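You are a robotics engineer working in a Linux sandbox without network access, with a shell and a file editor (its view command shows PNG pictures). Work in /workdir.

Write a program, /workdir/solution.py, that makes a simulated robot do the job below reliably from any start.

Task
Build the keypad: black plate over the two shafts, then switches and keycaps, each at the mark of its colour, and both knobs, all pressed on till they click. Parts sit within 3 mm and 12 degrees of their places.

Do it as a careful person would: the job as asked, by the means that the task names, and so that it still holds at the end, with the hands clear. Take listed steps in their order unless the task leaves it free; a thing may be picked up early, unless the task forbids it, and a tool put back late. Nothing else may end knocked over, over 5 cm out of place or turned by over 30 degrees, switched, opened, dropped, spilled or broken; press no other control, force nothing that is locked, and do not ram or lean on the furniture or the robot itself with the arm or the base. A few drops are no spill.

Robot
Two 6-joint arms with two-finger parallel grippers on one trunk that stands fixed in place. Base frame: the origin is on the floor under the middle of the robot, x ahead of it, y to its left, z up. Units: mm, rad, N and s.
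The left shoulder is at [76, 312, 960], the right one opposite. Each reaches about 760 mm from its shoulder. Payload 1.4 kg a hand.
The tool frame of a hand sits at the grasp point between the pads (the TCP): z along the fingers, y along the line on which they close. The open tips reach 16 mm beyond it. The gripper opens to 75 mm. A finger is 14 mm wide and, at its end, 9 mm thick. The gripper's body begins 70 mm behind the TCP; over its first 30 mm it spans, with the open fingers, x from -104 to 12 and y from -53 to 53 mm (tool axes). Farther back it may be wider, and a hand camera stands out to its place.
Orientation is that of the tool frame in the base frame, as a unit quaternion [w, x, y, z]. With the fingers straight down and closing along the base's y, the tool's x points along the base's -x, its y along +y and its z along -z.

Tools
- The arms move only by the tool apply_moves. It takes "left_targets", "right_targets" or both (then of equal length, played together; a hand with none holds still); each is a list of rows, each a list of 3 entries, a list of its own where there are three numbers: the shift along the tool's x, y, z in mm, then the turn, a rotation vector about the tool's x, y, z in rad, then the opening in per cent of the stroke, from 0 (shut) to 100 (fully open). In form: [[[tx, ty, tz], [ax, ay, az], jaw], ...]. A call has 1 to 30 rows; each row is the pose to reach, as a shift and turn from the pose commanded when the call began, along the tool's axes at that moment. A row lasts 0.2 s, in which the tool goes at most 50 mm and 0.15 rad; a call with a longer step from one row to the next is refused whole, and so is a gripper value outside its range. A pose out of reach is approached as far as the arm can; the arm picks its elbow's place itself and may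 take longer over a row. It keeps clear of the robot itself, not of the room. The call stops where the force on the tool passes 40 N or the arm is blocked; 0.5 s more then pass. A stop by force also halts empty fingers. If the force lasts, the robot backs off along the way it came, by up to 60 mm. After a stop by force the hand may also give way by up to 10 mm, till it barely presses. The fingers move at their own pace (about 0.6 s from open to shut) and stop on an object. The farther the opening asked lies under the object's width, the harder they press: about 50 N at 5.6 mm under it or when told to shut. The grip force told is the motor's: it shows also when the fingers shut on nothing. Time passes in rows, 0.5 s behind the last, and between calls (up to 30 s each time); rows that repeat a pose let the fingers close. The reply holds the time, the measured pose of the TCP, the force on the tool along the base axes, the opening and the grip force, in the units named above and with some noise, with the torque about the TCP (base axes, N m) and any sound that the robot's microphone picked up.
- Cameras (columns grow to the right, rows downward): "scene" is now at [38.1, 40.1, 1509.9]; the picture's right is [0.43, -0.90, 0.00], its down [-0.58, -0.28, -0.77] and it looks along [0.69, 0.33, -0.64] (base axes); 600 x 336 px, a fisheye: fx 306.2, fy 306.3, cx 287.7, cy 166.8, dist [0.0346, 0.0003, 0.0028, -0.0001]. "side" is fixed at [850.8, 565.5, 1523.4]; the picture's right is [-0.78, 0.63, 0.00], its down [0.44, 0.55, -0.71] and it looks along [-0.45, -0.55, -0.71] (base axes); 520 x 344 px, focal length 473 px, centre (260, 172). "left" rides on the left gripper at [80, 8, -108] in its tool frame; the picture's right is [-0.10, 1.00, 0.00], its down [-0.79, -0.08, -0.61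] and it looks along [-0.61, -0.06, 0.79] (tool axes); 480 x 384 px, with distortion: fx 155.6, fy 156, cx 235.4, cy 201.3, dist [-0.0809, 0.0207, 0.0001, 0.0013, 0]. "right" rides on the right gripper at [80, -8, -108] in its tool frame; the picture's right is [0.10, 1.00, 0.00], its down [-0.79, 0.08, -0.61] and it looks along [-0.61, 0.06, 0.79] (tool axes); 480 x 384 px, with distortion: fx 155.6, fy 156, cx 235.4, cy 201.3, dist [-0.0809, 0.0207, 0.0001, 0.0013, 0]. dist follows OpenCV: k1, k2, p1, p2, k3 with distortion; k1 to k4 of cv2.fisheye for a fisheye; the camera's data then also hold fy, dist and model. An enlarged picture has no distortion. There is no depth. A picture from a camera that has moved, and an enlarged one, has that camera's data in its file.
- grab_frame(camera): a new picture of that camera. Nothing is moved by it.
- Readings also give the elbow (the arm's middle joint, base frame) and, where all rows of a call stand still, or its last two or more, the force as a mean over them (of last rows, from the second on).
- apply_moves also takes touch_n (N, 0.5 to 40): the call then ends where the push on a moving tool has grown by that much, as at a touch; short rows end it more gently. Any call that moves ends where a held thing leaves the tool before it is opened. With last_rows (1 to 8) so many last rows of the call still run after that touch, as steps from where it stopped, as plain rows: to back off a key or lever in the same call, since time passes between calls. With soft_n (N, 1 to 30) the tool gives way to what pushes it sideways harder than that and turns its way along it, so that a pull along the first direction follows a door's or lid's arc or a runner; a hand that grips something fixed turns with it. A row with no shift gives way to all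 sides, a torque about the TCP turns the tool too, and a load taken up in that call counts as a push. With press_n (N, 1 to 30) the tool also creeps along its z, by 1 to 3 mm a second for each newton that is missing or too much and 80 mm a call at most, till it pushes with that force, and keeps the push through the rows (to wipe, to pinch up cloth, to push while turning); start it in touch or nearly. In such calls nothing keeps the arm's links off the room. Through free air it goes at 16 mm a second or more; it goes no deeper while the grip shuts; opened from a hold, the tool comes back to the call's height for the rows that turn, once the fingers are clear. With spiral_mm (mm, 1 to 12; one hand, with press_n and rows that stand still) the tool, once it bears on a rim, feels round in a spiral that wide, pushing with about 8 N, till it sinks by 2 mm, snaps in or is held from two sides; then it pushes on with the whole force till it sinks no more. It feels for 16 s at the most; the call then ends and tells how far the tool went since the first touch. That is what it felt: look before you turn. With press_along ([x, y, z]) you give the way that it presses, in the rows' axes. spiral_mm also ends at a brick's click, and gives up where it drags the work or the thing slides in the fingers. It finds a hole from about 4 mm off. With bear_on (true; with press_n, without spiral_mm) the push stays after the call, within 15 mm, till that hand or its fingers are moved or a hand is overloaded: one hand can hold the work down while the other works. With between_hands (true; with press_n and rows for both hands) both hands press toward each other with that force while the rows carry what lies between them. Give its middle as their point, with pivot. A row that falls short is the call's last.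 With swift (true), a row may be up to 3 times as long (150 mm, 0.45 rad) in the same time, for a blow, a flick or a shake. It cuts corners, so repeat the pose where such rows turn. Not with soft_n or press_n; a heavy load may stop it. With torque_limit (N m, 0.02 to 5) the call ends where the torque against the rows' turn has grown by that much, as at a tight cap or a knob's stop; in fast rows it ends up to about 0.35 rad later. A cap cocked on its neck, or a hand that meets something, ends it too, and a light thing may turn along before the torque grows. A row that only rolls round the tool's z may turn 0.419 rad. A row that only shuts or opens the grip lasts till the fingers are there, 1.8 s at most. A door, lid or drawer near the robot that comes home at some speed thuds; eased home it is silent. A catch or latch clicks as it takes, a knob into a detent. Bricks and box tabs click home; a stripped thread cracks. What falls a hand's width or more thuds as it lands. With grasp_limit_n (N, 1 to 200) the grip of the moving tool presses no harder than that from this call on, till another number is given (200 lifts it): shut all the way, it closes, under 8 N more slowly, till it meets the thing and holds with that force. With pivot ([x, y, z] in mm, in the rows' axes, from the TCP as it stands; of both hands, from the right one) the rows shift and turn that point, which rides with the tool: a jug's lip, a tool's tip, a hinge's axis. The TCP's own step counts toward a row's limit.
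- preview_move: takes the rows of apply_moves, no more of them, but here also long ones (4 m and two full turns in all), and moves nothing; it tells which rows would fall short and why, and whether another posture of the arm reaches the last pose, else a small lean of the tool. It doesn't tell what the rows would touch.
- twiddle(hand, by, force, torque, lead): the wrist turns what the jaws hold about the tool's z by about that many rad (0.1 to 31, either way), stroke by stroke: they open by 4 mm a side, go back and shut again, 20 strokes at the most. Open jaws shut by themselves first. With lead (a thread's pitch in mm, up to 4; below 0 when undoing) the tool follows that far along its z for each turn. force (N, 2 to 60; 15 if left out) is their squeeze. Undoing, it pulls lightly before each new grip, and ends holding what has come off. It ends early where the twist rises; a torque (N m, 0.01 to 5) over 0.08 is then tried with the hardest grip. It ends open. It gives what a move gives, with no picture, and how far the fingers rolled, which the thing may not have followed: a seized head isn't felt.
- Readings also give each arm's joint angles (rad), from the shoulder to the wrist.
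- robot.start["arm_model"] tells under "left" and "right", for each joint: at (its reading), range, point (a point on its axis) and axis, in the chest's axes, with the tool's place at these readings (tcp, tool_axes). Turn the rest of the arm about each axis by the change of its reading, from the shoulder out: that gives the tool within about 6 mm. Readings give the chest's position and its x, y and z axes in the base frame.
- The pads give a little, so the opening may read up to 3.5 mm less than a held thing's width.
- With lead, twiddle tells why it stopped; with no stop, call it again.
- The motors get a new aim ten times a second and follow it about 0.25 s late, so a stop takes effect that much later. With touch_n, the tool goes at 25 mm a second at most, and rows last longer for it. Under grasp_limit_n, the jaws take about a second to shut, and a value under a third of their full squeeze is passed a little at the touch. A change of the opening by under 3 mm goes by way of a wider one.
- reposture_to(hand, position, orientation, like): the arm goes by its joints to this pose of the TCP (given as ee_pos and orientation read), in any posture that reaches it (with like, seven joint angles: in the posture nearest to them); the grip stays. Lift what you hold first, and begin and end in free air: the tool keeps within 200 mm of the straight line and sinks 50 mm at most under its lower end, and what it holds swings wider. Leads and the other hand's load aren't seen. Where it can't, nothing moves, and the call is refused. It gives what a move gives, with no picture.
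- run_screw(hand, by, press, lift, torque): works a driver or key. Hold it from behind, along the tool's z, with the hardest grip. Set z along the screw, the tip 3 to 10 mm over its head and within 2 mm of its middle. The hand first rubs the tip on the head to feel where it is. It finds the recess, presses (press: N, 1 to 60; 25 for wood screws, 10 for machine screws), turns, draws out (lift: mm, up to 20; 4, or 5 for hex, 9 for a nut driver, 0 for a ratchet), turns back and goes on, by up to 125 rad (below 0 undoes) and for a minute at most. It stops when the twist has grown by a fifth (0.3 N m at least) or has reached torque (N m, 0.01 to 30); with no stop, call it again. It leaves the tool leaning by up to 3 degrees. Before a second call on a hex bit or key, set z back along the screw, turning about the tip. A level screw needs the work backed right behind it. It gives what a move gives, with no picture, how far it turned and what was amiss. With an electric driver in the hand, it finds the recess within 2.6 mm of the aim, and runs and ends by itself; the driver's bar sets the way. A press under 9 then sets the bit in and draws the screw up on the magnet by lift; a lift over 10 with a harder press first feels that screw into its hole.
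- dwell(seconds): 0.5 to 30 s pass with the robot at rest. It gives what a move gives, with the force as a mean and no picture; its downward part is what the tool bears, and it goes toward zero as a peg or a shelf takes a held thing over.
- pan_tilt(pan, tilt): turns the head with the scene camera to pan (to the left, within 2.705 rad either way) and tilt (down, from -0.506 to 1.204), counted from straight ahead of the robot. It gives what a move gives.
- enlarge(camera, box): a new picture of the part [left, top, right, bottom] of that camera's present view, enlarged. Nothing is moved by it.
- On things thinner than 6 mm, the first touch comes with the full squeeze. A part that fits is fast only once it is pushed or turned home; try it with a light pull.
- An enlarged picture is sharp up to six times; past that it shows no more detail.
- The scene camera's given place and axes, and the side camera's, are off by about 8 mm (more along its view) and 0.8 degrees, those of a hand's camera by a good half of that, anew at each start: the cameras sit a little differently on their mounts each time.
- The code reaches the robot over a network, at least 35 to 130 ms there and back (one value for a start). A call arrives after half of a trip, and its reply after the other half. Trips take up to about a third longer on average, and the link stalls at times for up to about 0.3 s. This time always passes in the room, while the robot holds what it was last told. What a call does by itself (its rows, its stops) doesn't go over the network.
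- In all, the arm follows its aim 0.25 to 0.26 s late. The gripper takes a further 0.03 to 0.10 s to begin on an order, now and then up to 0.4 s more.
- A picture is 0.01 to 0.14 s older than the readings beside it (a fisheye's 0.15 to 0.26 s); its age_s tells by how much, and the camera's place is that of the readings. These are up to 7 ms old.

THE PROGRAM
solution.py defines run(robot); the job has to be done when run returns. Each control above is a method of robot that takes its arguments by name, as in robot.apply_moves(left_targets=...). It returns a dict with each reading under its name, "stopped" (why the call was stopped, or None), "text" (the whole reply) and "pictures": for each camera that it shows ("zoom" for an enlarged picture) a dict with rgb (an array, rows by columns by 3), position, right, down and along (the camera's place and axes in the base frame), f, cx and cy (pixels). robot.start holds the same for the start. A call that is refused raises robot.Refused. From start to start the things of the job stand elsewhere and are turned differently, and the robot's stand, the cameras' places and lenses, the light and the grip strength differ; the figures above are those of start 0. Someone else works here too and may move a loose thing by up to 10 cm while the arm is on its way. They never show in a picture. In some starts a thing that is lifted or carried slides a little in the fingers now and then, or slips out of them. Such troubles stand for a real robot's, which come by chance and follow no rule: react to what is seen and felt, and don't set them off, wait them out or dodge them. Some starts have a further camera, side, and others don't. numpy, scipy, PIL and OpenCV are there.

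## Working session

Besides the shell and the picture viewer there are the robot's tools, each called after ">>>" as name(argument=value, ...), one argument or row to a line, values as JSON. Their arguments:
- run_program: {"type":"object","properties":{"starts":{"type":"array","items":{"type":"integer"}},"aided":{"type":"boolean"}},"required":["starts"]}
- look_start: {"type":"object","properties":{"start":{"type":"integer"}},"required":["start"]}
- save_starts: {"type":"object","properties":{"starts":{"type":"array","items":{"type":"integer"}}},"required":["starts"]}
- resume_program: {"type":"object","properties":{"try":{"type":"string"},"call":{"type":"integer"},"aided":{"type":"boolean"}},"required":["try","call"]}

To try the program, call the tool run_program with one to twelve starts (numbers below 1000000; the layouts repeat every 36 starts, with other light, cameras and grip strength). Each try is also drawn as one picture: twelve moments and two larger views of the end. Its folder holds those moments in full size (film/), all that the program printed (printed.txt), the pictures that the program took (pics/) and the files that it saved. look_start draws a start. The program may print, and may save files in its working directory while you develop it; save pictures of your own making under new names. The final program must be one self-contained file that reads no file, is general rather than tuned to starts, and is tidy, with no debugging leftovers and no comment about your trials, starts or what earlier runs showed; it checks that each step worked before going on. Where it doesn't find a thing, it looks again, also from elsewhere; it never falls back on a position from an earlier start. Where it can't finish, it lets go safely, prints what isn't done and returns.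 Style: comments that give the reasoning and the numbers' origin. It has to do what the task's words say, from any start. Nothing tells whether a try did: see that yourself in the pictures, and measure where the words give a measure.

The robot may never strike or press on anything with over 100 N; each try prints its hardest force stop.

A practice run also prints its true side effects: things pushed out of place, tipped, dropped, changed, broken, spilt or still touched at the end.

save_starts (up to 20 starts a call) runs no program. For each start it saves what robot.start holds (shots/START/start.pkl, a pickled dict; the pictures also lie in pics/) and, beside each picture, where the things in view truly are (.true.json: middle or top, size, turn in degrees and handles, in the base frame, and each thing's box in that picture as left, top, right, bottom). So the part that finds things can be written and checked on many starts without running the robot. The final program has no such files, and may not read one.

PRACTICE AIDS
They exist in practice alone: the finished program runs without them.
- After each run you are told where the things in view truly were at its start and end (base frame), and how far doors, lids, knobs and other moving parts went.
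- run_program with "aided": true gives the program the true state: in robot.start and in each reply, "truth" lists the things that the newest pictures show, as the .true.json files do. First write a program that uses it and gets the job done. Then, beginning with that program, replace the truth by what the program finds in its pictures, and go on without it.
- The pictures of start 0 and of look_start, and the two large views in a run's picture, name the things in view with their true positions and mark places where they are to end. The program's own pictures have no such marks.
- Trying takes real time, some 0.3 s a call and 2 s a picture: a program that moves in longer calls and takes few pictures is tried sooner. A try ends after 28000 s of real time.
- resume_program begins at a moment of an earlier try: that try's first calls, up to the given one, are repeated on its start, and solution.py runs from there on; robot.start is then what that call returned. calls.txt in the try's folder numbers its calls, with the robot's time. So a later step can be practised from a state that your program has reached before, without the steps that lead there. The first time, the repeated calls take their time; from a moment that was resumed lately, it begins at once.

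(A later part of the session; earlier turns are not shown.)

```bash
cd /workdir && cat runs/016_start3/log.txt && ls runs/016_start3 && wc -l src/*.py
```

```text
  call left 5 at [ 311.6  125.9 1024.2] F [ 3.4 -2.   1.8] 74.9 t=1.4 {'left hand out of reach, approached as far as the arm can': 'row 3 (row 3: joint 4 at its end (1 is at the shoulder); short by 9.0 mm and 0.0 rad)'}     miss [  1.    0.8 -26. ] [ 0.23 -0.23 -0.23]
  call left 21 at [ 135.8  580.4 1048.3] F [-0.9 -3.4 -3.4] 74.9 t=6.4      miss [ 0.8  0.4 -1.9] [-0.16 -0.05  0.3 ]
  call right 5 at [ 323.2 -100.4 1019.7] F [-2.1 -1.9 -2.6] 75.1 t=7.8 {'right hand out of reach, approached as far as the arm can': 'row 3 (row 3: joint 4 at its end (1 is at the shoulder); short by 14.0 mm and 0.0 rad)'}     miss [  5.7   3.4 -30.5] [-0.92 -1.49 -0.01]
  call right 22 at [ 321.1 -460.4 1036.5] F [ 1.9 -0.8 -1. ] 75.1 t=11.2 {'right hand out of reach, approached as far as the arm can': 'row 13 (row 13: joint 4 at its end (1 is at the shoulder); short by 40.0 mm and 0.087 rad)'}     miss [186.1 119.6 -13.7] [ -2.42   0.36 -29.31]
  call left 24 at [ 146.8  579.  1049.9] F [-0.2  3.5  1.4] 74.9 t=19.0 {'left hand out of reach, approached as far as the arm can': 'row 2 (row 2: joint 4 at its end (1 is at the shoulder); short by 14.0 mm and 0.052 rad)'}     miss [-239.59  502.95    1.6 ] [ -14.57    3.38 -106.06]
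  call left 26 at [425.1  51.  873.8] F [-3.2  3.  -0.9] 74.9 t=24.9      miss [2.11 0.06 2.78] [-0.22 -0.64 -0.55]
tips [-3.05 -1.67  9.31] [0.03 0.01 0.07] 1.0 1
case [433.09  60.95 781.91] [ -0.02  -1.31 -86.06] 1.0 2
cal [-0.12  0.15  0.05  0.89  0.11  0.26] [428.08  64.15 780.65] -86.43 [-0.03  0.06  0.01] 0.13 0.03
  call left 7 at [420.16  50.6  866.97] F [ 2.5 -1.4  0.2] 74.9 t=27.7      miss [-2.8  -0.39 -5.71] [0.23 1.   0.26]
case [428.89  63.58 781.05] [ -0.53  -0.28 -86.36] 1.0 3
cal [-0.06  0.1   0.2   0.86  0.03  0.99] [428.62  65.11 780.55] -87.03 [-0.03  0.04  0.03] 0.48 0.11
  call left 14 at [423.84  51.25 874.63] F [-2.5  2.2 -0.9] 74.9 t=31.8      miss [0.84 0.31 3.65] [-0.69 -0.02 -0.24]
case [427.73  66.29 780.61] [  0.04   0.6  -87.15] 1.0 4
cal [-0.03  0.03  0.24  0.73 -0.4   1.22] [428.44  64.3  780.89] -87.25 [-0.36  0.15  0.01] 0.62 0.11
  call left 25 at [420.85  47.85 874.97] F [ 0.2 -0.4  0.7] 74.9 t=38.4      miss [-2.17 -3.12 -0.15] [0.26 0.61 1.11]
case [430.27  65.66 780.52] [ -0.22  -0.67 -87.05] 1.0 5
cal [-0.04  0.02  0.27  0.81 -0.38  1.26] [428.37  65.12 780.73] -87.19 [-0.42  0.09 -0.02] 1.43 0.18
  call left 20 at [422.79  52.56 871.48] F [ 4.4 -2.1  0.1] 74.9 t=43.9      miss [-0.18  1.59 -3.73] [-0.58  0.61 -0.94]
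case [428.7   65.64 781.12] [ -0.27  -0.09 -87.26] 1.0 6
cal [-0.06 -0.03  0.31  0.86 -0.36  1.13] [428.06  65.37 781.01] -87.04 [-0.43  0.07 -0.03] 1.25 0.18
  call left 13 at [424.07  50.36 874.46] F [ 1.2 -0.3  1.1] 74.9 t=47.9      miss [ 1.06 -0.56  2.8 ] [ 0.45 -0.3   0.16]
case [428.35  64.02 780.92] [ -0.23  -0.38 -87.23] 1.0 7
cal [-0.06 -0.04  0.38  0.82 -0.39  1.21] [427.94  65.39 780.78] -87.09 [-0.42  0.07 -0.04] 1.36 0.2
found red keycap [315.56 -88.45 760.09] [  0.09  -0.14 139.44] 1.0
found knob [ 401.66 -201.59  760.87] [  0.02  -0.13 175.48] 1.0
found knob [485.13 -82.56 760.76] [  0.06   0.13 170.55] 1.0
found plate [284.07  50.6  775.05] [ 0.06  0.04 94.23] 1.0
found blue switch [279.78 203.17 761.44] [-0.03  0.15 34.63] 1.0
found green keycap [ 366.41 -138.94  762.01] [-0.01  0.2  13.72] 0.97
found blue keycap [ 548.06 -140.57  761.2 ] [  0.04   0.03 122.23] 0.97
found green switch [314.34 274.55 760.53] [-0.01  0.36 30.46] 0.89
found yellow switch [440.39 197.46 760.09] [-0.35  0.37 37.99] 0.87
found red switch [339.88 141.47 759.12] [  0.65  -0.57 178.96] 0.82
found yellow keycap [346.94  42.74 760.08] [  -0.08    0.14 -178.33] 0.78
map 8
plan plate left 15.0 0.03 seat 0.01 [0. 0. 0.] [0. 0. 0.]
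  call left 18 at [285.62  51.72 872.43] F [ 1.2 -1.3 -0.1] 45.1 t=57.7      miss [ 1.69 -0.93 -1.83] [-0.5   0.01 -0.61]
  call left 2 at [282.69  52.26 861.05] F [1.2 0.6 1.4] 45.1 t=58.8      miss [-1.27 -0.37  3.77] [ 0.02 -0.39  0.05]
spot plate [283.34  50.41 773.27] [ 0.38 -0.16 93.99] off [-0.72 -0.19 -1.78] [np.float64(0.94)] 9
  call left 7 at [281.53  52.55 809.47] F [-1.5  1.2  2.3] 45.1 t=61.8      miss [-1.67  0.09 -1.1 ] [0.43 0.22 0.08]
part plate [283.18  49.95 773.01] [ 0.2  -0.16 94.06] moved [-0.45  0.2  -0.26] [ 0.02 -0.23  0.07] 0.83 10
  take error -0.95 -1.15 -19.74
  call left 5 at [283.78  50.8  790.31] F [0.3 0.7 1.3] 45.1 t=63.9      miss [ 0.74 -1.18  0.05] [ 0.07 -0.19  0.2 ]
part plate [283.27  50.15 772.72] [ 0.15 -0.18 94.1 ] moved [ 0.2  -0.1  -0.28] [-0.03 -0.21  0.04] 0.86 11
  take error 1.34 0.39 -0.46
  call left 4 at [283.48  50.51 790.  ] F [-0.3  0.   1.7] 34.7 t=66.0 
held0 [ 3.96  0.   17.29] [178.4   0.  -23.8]
  call left 5 at [282.64  54.39 849.96] F [-3.8  3.4 -2.4] 34.7 t=68.0      miss [-0.8   3.88 -5.92] [ 0.65  0.78 -0.4 ]
  call left 30 at [403.35  48.31 861.98] F [-9.1  5.7 -1.9] 34.7 t=75.0      miss [-1.13 -4.33  4.96] [0.55 0.41 0.54]
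  call left 7 at [412.32  53.44 861.49] F [-3.   1.  -0.7] 34.7 t=76.3 {'left hand out of reach, approached as far as the arm can': 'row 3 (row 3: joint 6 at its end (1 is at the shoulder); short by 4.0 mm and 0.052 rad)'}     miss [-15.67 -11.55   5.67] [ 1.27  2.58 11.53]
  call left 4 at [413.72  53.81 861.2 ] F [-3.1  2.1 -2. ] 34.7 t=77.1 {'left hand out of reach, approached as far as the arm can': 'row 1 (row 1: joint 6 at its end (1 is at the shoulder); short by 7.0 mm and 0.07 rad)'}     miss [-14.31 -11.12  14.66] [ 1.03  2.41 10.91]
case [427.64  66.06 781.52] [ -0.34   0.57 -86.97] 0.94 12
  call left 6 at [415.7   55.87 861.  ] F [-1.7  1.4 -0.1] 34.7 t=78.4 {'left hand out of reach, approached as far as the arm can': 'row 1 (row 1: joint 6 at its end (1 is at the shoulder); short by 5.0 mm and 0.035 rad)'}     miss [-12.26  -9.64  31.81] [ 1.57  2.54 10.48]
part plate [415.48  56.96 843.5 ] [ -2.92  -1.02 -97.39] moved [-1.11  0.1   0.29] [ 0.52 -0.01  0.1 ] 0.93 13
case [427.68  66.08 781.62] [ -0.26   0.46 -87.01] 0.97 14
  call left 12 at [417.78  58.03 857.42] F [-1.3  1.3 -0.8] 34.7 t=80.2 {'left hand out of reach, approached as far as the arm can': 'row 2 (row 2: joint 6 at its end (1 is at the shoulder); short by 4.0 mm and 0.035 rad)'}     miss [-10.4   -7.17  34.96] [1.64 2.43 9.86]
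case [428.05  66.08 781.54] [ -0.33   0.42 -87.02] 0.97 15
  MISS plate [  6.71 -11.18  42.26] [ -0.87  -2.4  -10.04]
  call left 12 at [420.66  60.39 854.12] F [ 1.  -1.1  1.4] 34.7 t=81.6 {'left hand out of reach, approached as far as the arm can': 'row 2 (row 2: joint 6 at its end (1 is at the shoulder); short by 4.0 mm and 0.035 rad)'}     miss [-7.9  -4.79 36.24] [1.59 2.36 9.36]
case [428.15  66.26 781.17] [ -0.45   0.42 -87.03] 0.99 16
  MISS plate [ 4.62 -8.63 38.91] [-0.82 -2.28 -9.54]
  call left 10 at [422.74  62.36 850.62] F [ 0.  -0.2  0.2] 34.7 t=83.0 {'left hand out of reach, approached as far as the arm can': 'row 2 (row 2: joint 6 at its end (1 is at the shoulder); short by 4.0 mm and 0.035 rad)'}     miss [-5.9  -3.01 28.61] [1.62 2.28 9.01]
case [427.93  66.37 781.11] [ -0.34   0.29 -87.07] 0.99 17
  MISS plate [ 3.11 -5.95 35.8 ] [-0.93 -2.3  -9.08]
  call left 10 at [424.42  63.33 847.33] F [0.4 0.3 0.9] 34.7 t=84.4 {'left hand out of reach, approached as far as the arm can': 'row 2 (row 2: joint 6 at its end (1 is at the shoulder); short by 4.0 mm and 0.035 rad)'}     miss [-3.95 -2.1  29.87] [1.33 2.2  8.61]
case [428.21  66.69 780.94] [ -0.54   0.25 -87.05] 0.99 18
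  MISS plate [ 2.37 -3.99 32.42] [-0.8  -2.19 -8.78]
  call left 8 at [425.6   66.79 842.88] F [-2.1  0.5 -0.8] 34.7 t=85.9 {'left hand out of reach, approached as far as the arm can': 'row 2 (row 2: joint 6 at its end (1 is at the shoulder); short by 4.0 mm and 0.035 rad)'}     miss [-3.05  1.   21.04] [0.98 1.95 8.27]
case [427.77  67.1  780.83] [ -0.39   0.1  -87.03] 0.99 19
  MISS plate [-0.69 -2.69 28.21] [-1.43 -2.03 -8.31]
  call left 8 at [427.48  67.86 840.57] F [ 0.4 -0.9  1. ] 34.7 t=87.3 {'left hand out of reach, approached as far as the arm can': 'row 2 (row 2: joint 6 at its end (1 is at the shoulder); short by 5.0 mm and 0.035 rad)'}     miss [-0.68  1.71 23.34] [0.84 2.04 8.07]
case [428.12  67.39 780.47] [ -0.56   0.11 -87.01] 0.99 20
  MISS plate [-1.49 -1.04 26.01] [-1.2  -1.98 -8.07]
  call left 12 at [428.28  68.55 839.58] F [ 2.6 -3.4 -0.1] 34.7 t=88.5 {'left hand out of reach, approached as far as the arm can': 'row 1 (row 1: joint 6 at its end (1 is at the shoulder); short by 25.0 mm and 0.14 rad)'}     miss [-0.37  2.14 53.25] [0.87 1.85 8.  ]
case [427.9   67.17 780.72] [ -0.54   0.07 -87.04] 0.97 21
  TOUCH plate [-1.98 -0.47 40.86] [-1.21 -1.97 -7.96]
  call left 7 at [429.02  71.22 873.6 ] F [-0.5  0.3 -1.3] 34.7 t=90.9      miss [ 0.37  4.85 45.18] [0.3  1.58 7.91]
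part plate [428.48  72.13 855.76] [ -3.23  -0.04 -94.75] moved [-0.51  0.23  0.12] [ 0.13 -0.02 -0.05] 0.9 22
case [427.25  67.5  781.32] [ -0.33  -0.1  -87.03] 0.98 23
  call left 14 at [431.3   71.31 871.14] F [ 3.  -3.   0.2] 34.7 t=92.9 {'left hand out of reach, approached as far as the arm can': 'row 3 (row 3: joint 6 at its end (1 is at the shoulder); short by 5.0 mm and 0.017 rad)'}     miss [ 3.6   4.91 48.82] [0.52 1.92 7.48]
case [428.11  67.3  780.6 ] [ -0.38  -0.2  -86.99] 1.0 24
  MISS plate [-4.38  3.04 56.39] [-1.54 -1.89 -7.48]
  call left 15 at [430.88  72.61 868.05] F [-0.4 -0.9  0. ] 34.7 t=94.4 {'left hand out of reach, approached as far as the arm can': 'row 2 (row 2: joint 6 at its end (1 is at the shoulder); short by 4.0 mm and 0.017 rad)'}     miss [ 2.33  6.39 50.94] [0.41 1.74 7.45]
case [427.83  67.34 780.67] [ -0.35  -0.14 -87.01] 0.99 25
  MISS plate [-5.5   3.24 53.27] [-1.57 -1.92 -7.33]
  call left 13 at [432.35  73.69 863.94] F [-2.5  0.7 -0.7] 34.7 t=95.7 {'left hand out of reach, approached as far as the arm can': 'row 2 (row 2: joint 6 at its end (1 is at the shoulder); short by 5.0 mm and 0.017 rad)'}     miss [ 4.12  7.46 42.27] [0.46 2.05 7.18]
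case [427.7   67.09 780.5 ] [ -0.34  -0.14 -87.03] 0.99 26
  MISS plate [-6.81  5.04 49.47] [-1.39 -2.21 -7.03]
  call left 13 at [433.04  73.98 861.43] F [ 0.3 -0.6 -1.1] 34.7 t=97.2 {'left hand out of reach, approached as far as the arm can': 'row 2 (row 2: joint 6 at its end (1 is at the shoulder); short by 5.0 mm and 0.017 rad)'}     miss [ 4.94  8.03 44.45] [0.51 2.14 6.99]
case [427.99  67.38 780.33] [ -0.28  -0.18 -87.02] 0.99 27
  MISS plate [-6.91  5.34 46.83] [-1.35 -2.29 -7.  ]
  call left 12 at [433.02  74.38 858.42] F [-0.3 -0.6 -0.2] 34.7 t=98.6 {'left hand out of reach, approached as far as the arm can': 'row 2 (row 2: joint 6 at its end (1 is at the shoulder); short by 5.0 mm and 0.017 rad)'}     miss [ 4.68  8.13 37.1 ] [0.51 2.23 6.85]
case [427.82  67.32 780.59] [ -0.31  -0.14 -87.  ] 0.99 28
  MISS plate [-7.33  5.6  43.78] [-1.26 -2.29 -6.83]
  call left 12 at [433.3   74.89 853.93] F [ 0.5 -1.2  0. ] 34.7 t=100.0 {'left hand out of reach, approached as far as the arm can': 'row 2 (row 2: joint 6 at its end (1 is at the shoulder); short by 4.0 mm and 0.017 rad)'}     miss [ 5.12  8.7  36.85] [0.56 2.24 6.85]
case [427.99  67.38 780.55] [ -0.26  -0.24 -87.02] 0.99 29
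  MISS plate [-7.62  5.5  39.56] [-1.3 -2.3 -6.8]
  call left 12 at [433.09  75.79 851.62] F [0.9 0.4 0. ] 34.7 t=101.2 {'left hand out of reach, approached as far as the arm can': 'row 1 (row 1: joint 6 at its end (1 is at the shoulder); short by 37.0 mm and 0.122 rad)'}     miss [ 4.68  9.6  65.13] [0.53 2.14 6.77]
case [427.9   67.58 780.56] [ -0.23  -0.23 -87.02] 1.0 30
  TOUCH plate [-8.84  5.62 53.13] [-1.37 -2.29 -6.67]
  call left 7 at [432.43  77.38 883.68] F [-0.5 -0.9 -1.8] 34.7 t=103.7      miss [ 4.02 11.21 55.06] [-0.29  1.78  6.63]
part plate [432.36  78.27 865.86] [ -3.51  -0.15 -93.51] moved [-0.55  0.68  0.26] [-0.18 -0.05 -0.19] 0.86 31
case [427.4   67.82 781.19] [ -0.21  -0.19 -86.99] 1.0 32
  call left 17 at [433.52  77.18 880.76] F [ 1.5 -2.4 -0.4] 34.7 t=105.6 {'left hand out of reach, approached as far as the arm can': 'row 3 (row 3: joint 6 at its end (1 is at the shoulder); short by 5.0 mm and 0.017 rad)'}     miss [ 5.69 11.82 58.49] [-0.32  2.    6.69]
case [428.01  67.75 780.81] [ -0.22  -0.22 -87.01] 0.99 33
  MISS plate [-11.11   5.85  66.11] [-1.95 -2.09 -6.49]
  call left 18 at [434.89  77.19 876.22] F [ 1.2 -1.9  1.8] 34.7 t=107.3 {'left hand out of reach, approached as far as the arm can': 'row 3 (row 3: joint 6 at its end (1 is at the shoulder); short by 5.0 mm and 0.017 rad)'}     miss [ 6.47 11.89 58.87] [0.04 2.24 6.55]
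case [428.12  67.62 780.61] [ -0.22  -0.23 -87.  ] 0.99 34
  MISS plate [-11.27   7.49  61.45] [-1.59 -2.31 -6.39]
  call left 16 at [434.56  78.19 871.42] F [ 3.5 -3.4  0.8] 34.7 t=108.7 {'left hand out of reach, approached as far as the arm can': 'row 2 (row 2: joint 6 at its end (1 is at the shoulder); short by 3.0 mm and 0.017 rad)'}     miss [ 6.08 13.01 49.76] [0.03 2.22 6.49]
case [427.85  67.73 780.76] [ -0.25  -0.15 -87.02] 0.99 35
  MISS plate [-12.04   6.67  56.94] [-1.61 -2.27 -6.35]
  call left 16 at [434.55  78.5  868.22] F [ 0.3 -0.4  0. ] 34.7 t=110.2 {'left hand out of reach, approached as far as the arm can': 'row 2 (row 2: joint 6 at its end (1 is at the shoulder); short by 5.0 mm and 0.017 rad)'}     miss [ 6.31 13.22 50.92] [0.1  2.26 6.45]
case [427.94  67.61 780.58] [ -0.26  -0.17 -87.02] 1.0 36
  MISS plate [-12.37   6.77  53.75] [-1.56 -2.29 -6.32]
  call left 14 at [434.93  78.41 865.51] F [0.  0.4 0. ] 34.7 t=111.6 {'left hand out of reach, approached as far as the arm can': 'row 2 (row 2: joint 6 at its end (1 is at the shoulder); short by 4.0 mm and 0.017 rad)'}     miss [ 6.65 13.23 43.89] [0.24 2.24 6.43]
case [427.68  67.52 780.47] [ -0.2   -0.26 -87.03] 1.0 37
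  MISS plate [-12.08   7.44  51.13] [-1.58 -2.35 -6.32]
  call left 14 at [434.72  78.62 861.71] F [ 0.7 -0.1  0. ] 34.7 t=113.0 {'left hand out of reach, approached as far as the arm can': 'row 2 (row 2: joint 6 at its end (1 is at the shoulder); short by 5.0 mm and 0.017 rad)'}     miss [ 6.71 13.52 44.71] [0.15 2.22 6.44]
case [428.09  67.85 780.43] [ -0.2   -0.26 -87.02] 1.0 38
  MISS plate [-12.54   7.57  47.35] [-1.55 -2.37 -6.32]
  call left 12 at [435.09  79.4  857.12] F [ 0.7 -1.4  0.2] 34.7 t=114.2 {'left hand out of reach, approached as far as the arm can': 'row 1 (row 1: joint 6 at its end (1 is at the shoulder); short by 47.0 mm and 0.122 rad)'}     miss [ 6.6  14.05 70.7 ] [0.03 2.47 6.22]
case [427.97  67.29 780.31] [ -0.23  -0.25 -86.97] 1.0 39
  TOUCH plate [-12.21   7.83  58.87] [-1.52 -2.59 -6.09]
  call left 7 at [434.65  81.89 892.05] F [-0.2 -0.5 -1.3] 34.7 t=116.6      miss [ 6.2  15.35 63.53] [-0.52  2.21  6.29]
part plate [434.33  82.94 874.23] [ -3.62  -0.53 -92.99] moved [-0.83  0.38  0.3 ] [ 0.06  0.06 -0.05] 0.9 40
case [427.3   68.04 781.16] [ -0.18  -0.18 -87.02] 0.99 41
  call left 20 at [435.43  81.6  887.73] F [ 0.3 -0.8  1. ] 34.7 t=119.0 {'left hand out of reach, approached as far as the arm can': 'row 4 (row 4: joint 6 at its end (1 is at the shoulder); short by 5.0 mm and 0.017 rad)'}     miss [ 7.81 13.67 65.56] [-0.24  2.23  5.93]
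case [427.63  67.36 780.55] [ -0.23  -0.17 -87.04] 0.98 42
  MISS plate [-12.92   8.16  73.06] [-1.72 -2.37 -5.75]
  call left 20 at [435.99  81.61 880.21] F [-4.6  3.1 -0.3] 34.7 t=120.7 {'left hand out of reach, approached as far as the arm can': 'row 3 (row 3: joint 6 at its end (1 is at the shoulder); short by 5.0 mm and 0.017 rad)'}     miss [ 8.04 14.36 63.19] [-0.05  2.37  5.88]
case [428.03  67.72 780.55] [ -0.22  -0.23 -87.04] 0.99 43
  MISS plate [-12.7    8.46  66.33] [-1.6  -2.42 -5.75]
  call left 17 at [435.56  81.14 874.21] F [ 3.5 -2.6  1. ] 34.7 t=122.3 {'left hand out of reach, approached as far as the arm can': 'row 3 (row 3: joint 6 at its end (1 is at the shoulder); short by 5.0 mm and 0.017 rad)'}     miss [ 7.27 13.47 52.67] [-0.01  2.43  5.88]
case [428.3   67.83 780.33] [ -0.23  -0.23 -86.98] 0.99 44
  MISS plate [-12.77   8.4   59.92] [-1.42 -2.5  -5.76]
  call left 16 at [435.84  81.64 870.91] F [-0.1 -0.2  0.8] 34.7 t=123.7 {'left hand out of reach, approached as far as the arm can': 'row 2 (row 2: joint 6 at its end (1 is at the shoulder); short by 4.0 mm and 0.017 rad)'}     miss [ 7.28 13.86 54.09] [0.01 2.42 5.94]
case [428.17  67.56 780.28] [ -0.19  -0.18 -87.02] 0.99 45
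  MISS plate [-12.89   8.53  56.41] [-1.48 -2.53 -5.74]
  call left 15 at [434.42  82.36 865.14] F [-6.5  3.8 -1.2] 34.7 t=125.2 {'left hand out of reach, approached as far as the arm can': 'row 2 (row 2: joint 6 at its end (1 is at the shoulder); short by 4.0 mm and 0.017 rad)'}     miss [ 6.03 14.84 43.84] [-0.15  2.31  5.92]
case [427.93  67.86 780.61] [ -0.17  -0.13 -87.  ] 0.99 46
  MISS plate [-13.47   7.62  50.7 ] [-1.59 -2.49 -5.72]
  call left 14 at [435.5   81.87 861.91] F [ 0.8 -1.2  0.3] 34.7 t=126.6 {'left hand out of reach, approached as far as the arm can': 'row 2 (row 2: joint 6 at its end (1 is at the shoulder); short by 4.0 mm and 0.017 rad)'}     miss [ 7.34 14.07 44.82] [0.12 2.44 5.9 ]
case [427.89  67.71 780.45] [ -0.14  -0.2  -87.02] 1.0 47
  MISS plate [-13.1    8.44  47.72] [-1.49 -2.56 -5.72]
calls.txt
film
film.png
fit_001.jpg
fit_002.jpg
fit_003.jpg
fit_004.jpg
fit_005.jpg
fit_006.jpg
fit_007.jpg
fit_008.jpg
fit_009.jpg
fit_010.jpg
fit_011.jpg
fit_012.jpg
fit_013.jpg
fit_014.jpg
fit_015.jpg
fit_016.jpg
fit_017.jpg
fit_018.jpg
fit_019.jpg
fit_020.jpg
fit_021.jpg
fit_022.jpg
fit_023.jpg
fit_024.jpg
fit_025.jpg
fit_026.jpg
fit_027.jpg
fit_028.jpg
fit_029.jpg
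fit_030.jpg
fit_031.jpg
fit_032.jpg
fit_033.jpg
fit_034.jpg
fit_035.jpg
fit_036.jpg
fit_037.jpg
fit_038.jpg
fit_039.jpg
fit_040.jpg
fit_041.jpg
fit_042.jpg
fit_043.jpg
fit_044.jpg
fit_045.jpg
fit_046.jpg
fit_047.jpg
log.txt
pics
press.pkl
printed.txt
solution.py
texts.txt
   97 src/a_geom.py
  180 src/b_shapes.py
  193 src/c_vision.py
  215 src/d_arm.py
   70 src/e_survey.py
  123 src/f_bench.py
  134 src/g_plan.py
  408 src/h_work.py
 1420 total
```

```bash
cd /workdir && cat src/a_geom.py src/b_shapes.py
```

```text
"""Builds the keypad: plate, four switches, four keycaps and two knobs, in that order.

The head camera finds the things to about a centimetre. All finer work goes by the
camera on the hand: wire models of the parts are fitted to the edges in its pictures,
so a held part and its seat are measured in one frame, whatever the motors read.

Poses are 4 x 4 matrices; lengths are in mm, angles in rad, forces in N.
"""
import functools
import itertools
import re

import cv2
import numpy as np
from scipy.ndimage import map_coordinates
from scipy.optimize import least_squares
from scipy.spatial import ConvexHull
from scipy.spatial.transform import Rotation

DEG = np.pi / 180
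UP = np.array([0.0, 0.0, 1.0])


class Setback(Exception):
    """A step did not work out; the caller looks again and tries anew."""


# ------------------------------------------------------------------ poses

def shift(x=0.0, y=0.0, z=0.0):
    pose = np.eye(4)
    pose[:3, 3] = x, y, z
    return pose


def turn(axis, angle):
    i, j = {"x": (1, 2), "y": (2, 0), "z": (0, 1)}[axis]
    pose = np.eye(4)
    pose[i, i] = pose[j, j] = np.cos(angle)
    pose[j, i], pose[i, j] = np.sin(angle), -np.sin(angle)
    return pose


def from_vector(vector):
    """The pose of a rotation vector and a shift, given as six numbers."""
    pose = shift(*vector[3:])
    pose[:3, :3] = Rotation.from_rotvec(vector[:3]).as_matrix()
    return pose


def to_vector(pose):
    return np.r_[Rotation.from_matrix(pose[:3, :3]).as_rotvec(), pose[:3, 3]]


def inverse(pose):
    result = np.eye(4)
    result[:3, :3] = pose[:3, :3].T
    result[:3, 3] = -pose[:3, :3].T @ pose[:3, 3]
    return result


def carry(pose, points):
    return np.asarray(points, float) @ pose[:3, :3].T + pose[:3, 3]


def unit(vectors):
    return vectors / (np.linalg.norm(vectors, axis=-1, keepdims=True) + 1e-12)


def wrap(angle, period=2 * np.pi):
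    return (angle + period / 2) % period - period / 2


def yaw_of(pose):
    return np.arctan2(pose[1, 0], pose[0, 0])


def lean_of(pose):
    return np.arccos(np.clip(pose[2, 2], -1, 1))


def upright(position, yaw):
    return shift(*position) @ turn("z", yaw)


def level_off(pose):
    return upright(pose[:3, 3], yaw_of(pose))


def distance(first, second):
    """Between two poses, seen from above."""
    return np.linalg.norm(first[:2, 3] - second[:2, 3])


def box_corners(low, high):
    return np.array(list(itertools.product(*zip(low, high))), float)


# ------------------------------------------------------------------ the things

COLOURS = ("red", "yellow", "green", "blue")

# Sizes as measured in enlarged pictures. The case's frame lies in its top face, in the
# middle of the row of sockets; a part's frame lies in the middle of its underside.
CASE_HEIGHT = 20.0
CASE_LOW, CASE_HIGH = (-98.0, -40.0, -CASE_HEIGHT), (98.0, 26.0, 0.0)
SOCKET_X = (-42.0, -14.0, 14.0, 42.0)
SHAFT_X = (-76.0, 76.0)
MARK_Y = -29.0


class Shape:
    """Convex blocks, and points along their edges at which pictures are searched."""

    def __init__(self):
        self.blocks, self.paints, self.corners = [], [], np.zeros((0, 3))
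        self.samples = []
        self._edges = None

    def block(self, corners, paint):
        planes = np.unique(ConvexHull(corners).equations.round(6), axis=0)
        self.blocks.append(planes)
        self.paints.append(paint)
        self.corners = np.vstack([self.corners, corners])
        return self

    def edge(self, start, end, normals, paint, step):
        """An edge of the last block. It counts where just one of its two faces shows."""
        start, end = np.array(start, float), np.array(end, float)
        count = max(1, round(np.linalg.norm(end - start) / step))
        for part in (np.arange(count) + 0.7) / (count + 0.4):
            self.samples.append((start + part * (end - start), unit(end - start), *normals,
                                 paint, len(self.blocks) - 1))

    def stack(self, levels, paint, step=1.5, x=0.0, sides=4, rims=None):
        """A block through level outlines (z, half length[, half width]), square or round."""
        angles = (np.arange(sides) + 0.5) * 2 * np.pi / sides
        outline = np.c_[np.cos(angles), np.sin(angles)] * (np.sqrt(2) if sides == 4 else 1)
        rings = np.array([np.c_[outline * half + (x, 0), np.full(sides, z)] for z, *half in levels])
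        self.block(rings.reshape(-1, 3), paint)
        if step is None:
            return self
        onward = np.roll(rings, -1, axis=1)
        walls = unit(np.cross((onward - rings)[:-1], rings[1:] - rings[:-1]))
        faces = [np.tile(-UP, (sides, 1)), *walls, np.tile(UP, (sides, 1))]
        for k, i in itertools.product(range(len(rings)), range(sides)):
            if rims is None or k in rims:
                self.edge(rings[k, i], onward[k, i], (faces[k][i], faces[k + 1][i]), paint, step)
            if k < len(walls):
                self.edge(rings[k, i], rings[k + 1, i], (walls[k, i - 1], walls[k, i]), paint, step)
        return self

    def patch(self, outline, paint, step):
        """A painted area, anticlockwise, on top of the last block."""
        for start, end in zip(outline, np.roll(outline, -1, axis=0)):
            outward = unit(np.cross(end - start, UP))
            self.edge(start, end, (UP, 0.01 * outward - UP), paint, step)
        return self

    @property
    def edges(self):
        if self._edges is None:
            self._edges = [np.array(column) for column in zip(*self.samples)]
        return self._edges


def rectangle(x, y, length, width, z=0.0):
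    signs = np.array([(-1, -1), (1, -1), (1, 1), (-1, 1)])
    return np.c_[signs * (length / 2, width / 2) + (x, y), np.full(4, z)]


def circle(radius, z, count=36):
    angles = np.arange(count) * 2 * np.pi / count
    return np.c_[radius * np.cos(angles), radius * np.sin(angles), np.full(count, z)]


@functools.cache
def case_shape(order, marks_only=False):
    shape = Shape().block(box_corners(CASE_LOW, CASE_HIGH), "body")
    for x, colour in zip(SOCKET_X, order):
        shape.patch(rectangle(x, MARK_Y, 19.9, 13.3, 0.3), colour, 3)
    if not marks_only:
        shape.patch(rectangle(0, -7, 196, 66), "pale", 4)
        for x in SOCKET_X:
            shape.patch(rectangle(x, 0, 15, 15), "any", 4)
    for x in SHAFT_X:
        shape.stack([(0.1, 4.5), (4.5, 4.5), (16, 3)], "steel", None, x, 8)
    return shape


def plate_shape():
    # Its sides mirror what is near, so only the top's rims count.
    shape = Shape().stack([(0, 91.85, 17.85), (3.7, 91.85, 17.85)], "dark", 3, rims=(1,))
    for x in SOCKET_X:
        shape.patch(rectangle(x, 0, 14.8, 14.8, 3.7), "any", 2)
    return shape


def switch_shape(colour):
    shape = Shape().stack([(-0.2, 5.8), (1.5, 6.87), (7, 6.87)], "dark", rims=(0, 1))
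    shape.stack([(7, 7.72), (13.8, 7.72), (15.4, 6.35)], colour)
    shape.stack([(15.4, 3.55), (17.3, 3.55)], "pale")
    return shape.stack([(17.3, 2.2), (20, 2.2), (21.25, 1.45)], "pale", rims=(1, 2))


def keycap_shape(colour, s=(8.9, 6.6, 10.8, 7.3, 8.92)):
    return Shape().stack([(0, s[0]), (s[1], s[4]), (s[2], s[3])], colour)


def knob_shape(s=(10.5, 15.5)):
    # Its fluted side mirrors the table, so only the top counts.
    shape = Shape().stack([(0, 11), (s[1] - 1, 11), (s[1], s[0])], "steel", None, sides=12)
    return shape.patch(circle(s[0], s[1]), "pale", 2)


class Part:
    """A part, its place on the case, and where it was last seen."""

    # width: between the pads.  turns: how many ways round it fits (24 stands for any).
    # low: of the pads over its underside; a switch's plate level is 6.5 mm up its side.
    # middle: the height of its painted patch.  depth: of its underside over the case's top
    # when home.  rim: the same when it has missed and stands on a shaft, plate or stem.
    KINDS = {
        # kind:   width, turns, low, middle, depth, rim
        "plate":  (36.0, 2, 0.0, 3.7, 0.0, 16.0),
        "switch": (15.5, 4, 8.0, 11.0, -2.5, 4.0),
        "keycap": (18.0, 4, 1.5, 5.4, 14.5, 18.75),
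        "knob":   (22.0, 24, 5.0, 15.5, 5.0, 16.0),
    }

    def __init__(self, kind, x, paint, shape):
        self.kind, self.paint, self.shape = kind, paint, shape
        self.name = f"{paint} {kind}" if paint in COLOURS else kind
        self.width, self.turns, self.low, self.middle, depth, rim = self.KINDS[kind]
        self.seat, self.entry = shift(x, 0, depth), rim - depth
        self.pose = None
        self.home = False

    def turned(self, pose):
        """The poses in which the part looks and fits the same."""
        return [pose @ turn("z", 2 * np.pi * k / self.turns) for k in range(self.turns)]

    def nearest(self, pose, other):
        """Of those poses, the one that is turned most like the other."""
        if self.kind == "knob":
            return pose @ turn("z", yaw_of(inverse(pose) @ other))
        return max(self.turned(pose), key=lambda option: np.trace(inverse(option) @ other))


def keypad_parts(order):
    """The parts in the order of fitting."""
    return [Part("plate", 0, "dark", plate_shape()),
            *(Part("switch", x, colour, switch_shape(colour)) for x, colour in zip(SOCKET_X, order)),
            *(Part("keycap", x, colour, keycap_shape(colour)) for x, colour in zip(SOCKET_X, order)),
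            *(Part("knob", x, "pale", knob_shape()) for x in SHAFT_X)]


# The pads are 14 mm wide and end 16 mm beyond the TCP. The hand's camera shows the fingers
# tapering to a tip 1.8 mm thick at (8, 12) in the tool's x and z; the far edge slopes.
PAD_HALF, PAD_END, PAD_THICK = 7.0, 16.0, 9.0
TIP_X, TIP_Z = 8.0, 11.9


def finger_shape(opening):
    shape = Shape()
    sections = [(TIP_Z, -3.5, 1.8), (-14.6, -26, 6.4), (-49, -68, 21.5)]
    front = np.array([1.0, 0, 0])
    for side, pair in itertools.product((-1, 1), zip(sections, sections[1:])):
        shape.block(np.vstack([box_corners((back, side * opening / 2, z),
                                           (TIP_X, side * (opening / 2 + thick), z))
                               for z, back, thick in pair]), "dark")
        start, end = (np.array([TIP_X, side * (opening / 2 + thick), z]) for z, _, thick in pair)
        shape.edge(start, end + (0 if start[2] == TIP_Z else 0.6) * (start - end),
                   (front, unit(side * np.cross(front, end - start))), "dark", 1.5)
        if start[2] == TIP_Z:
            shape.edge(start - (0, side * 1.6, 0), start - (0, side * 0.5, 0), (front, UP), "dark", 0.25)
    return shape
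```

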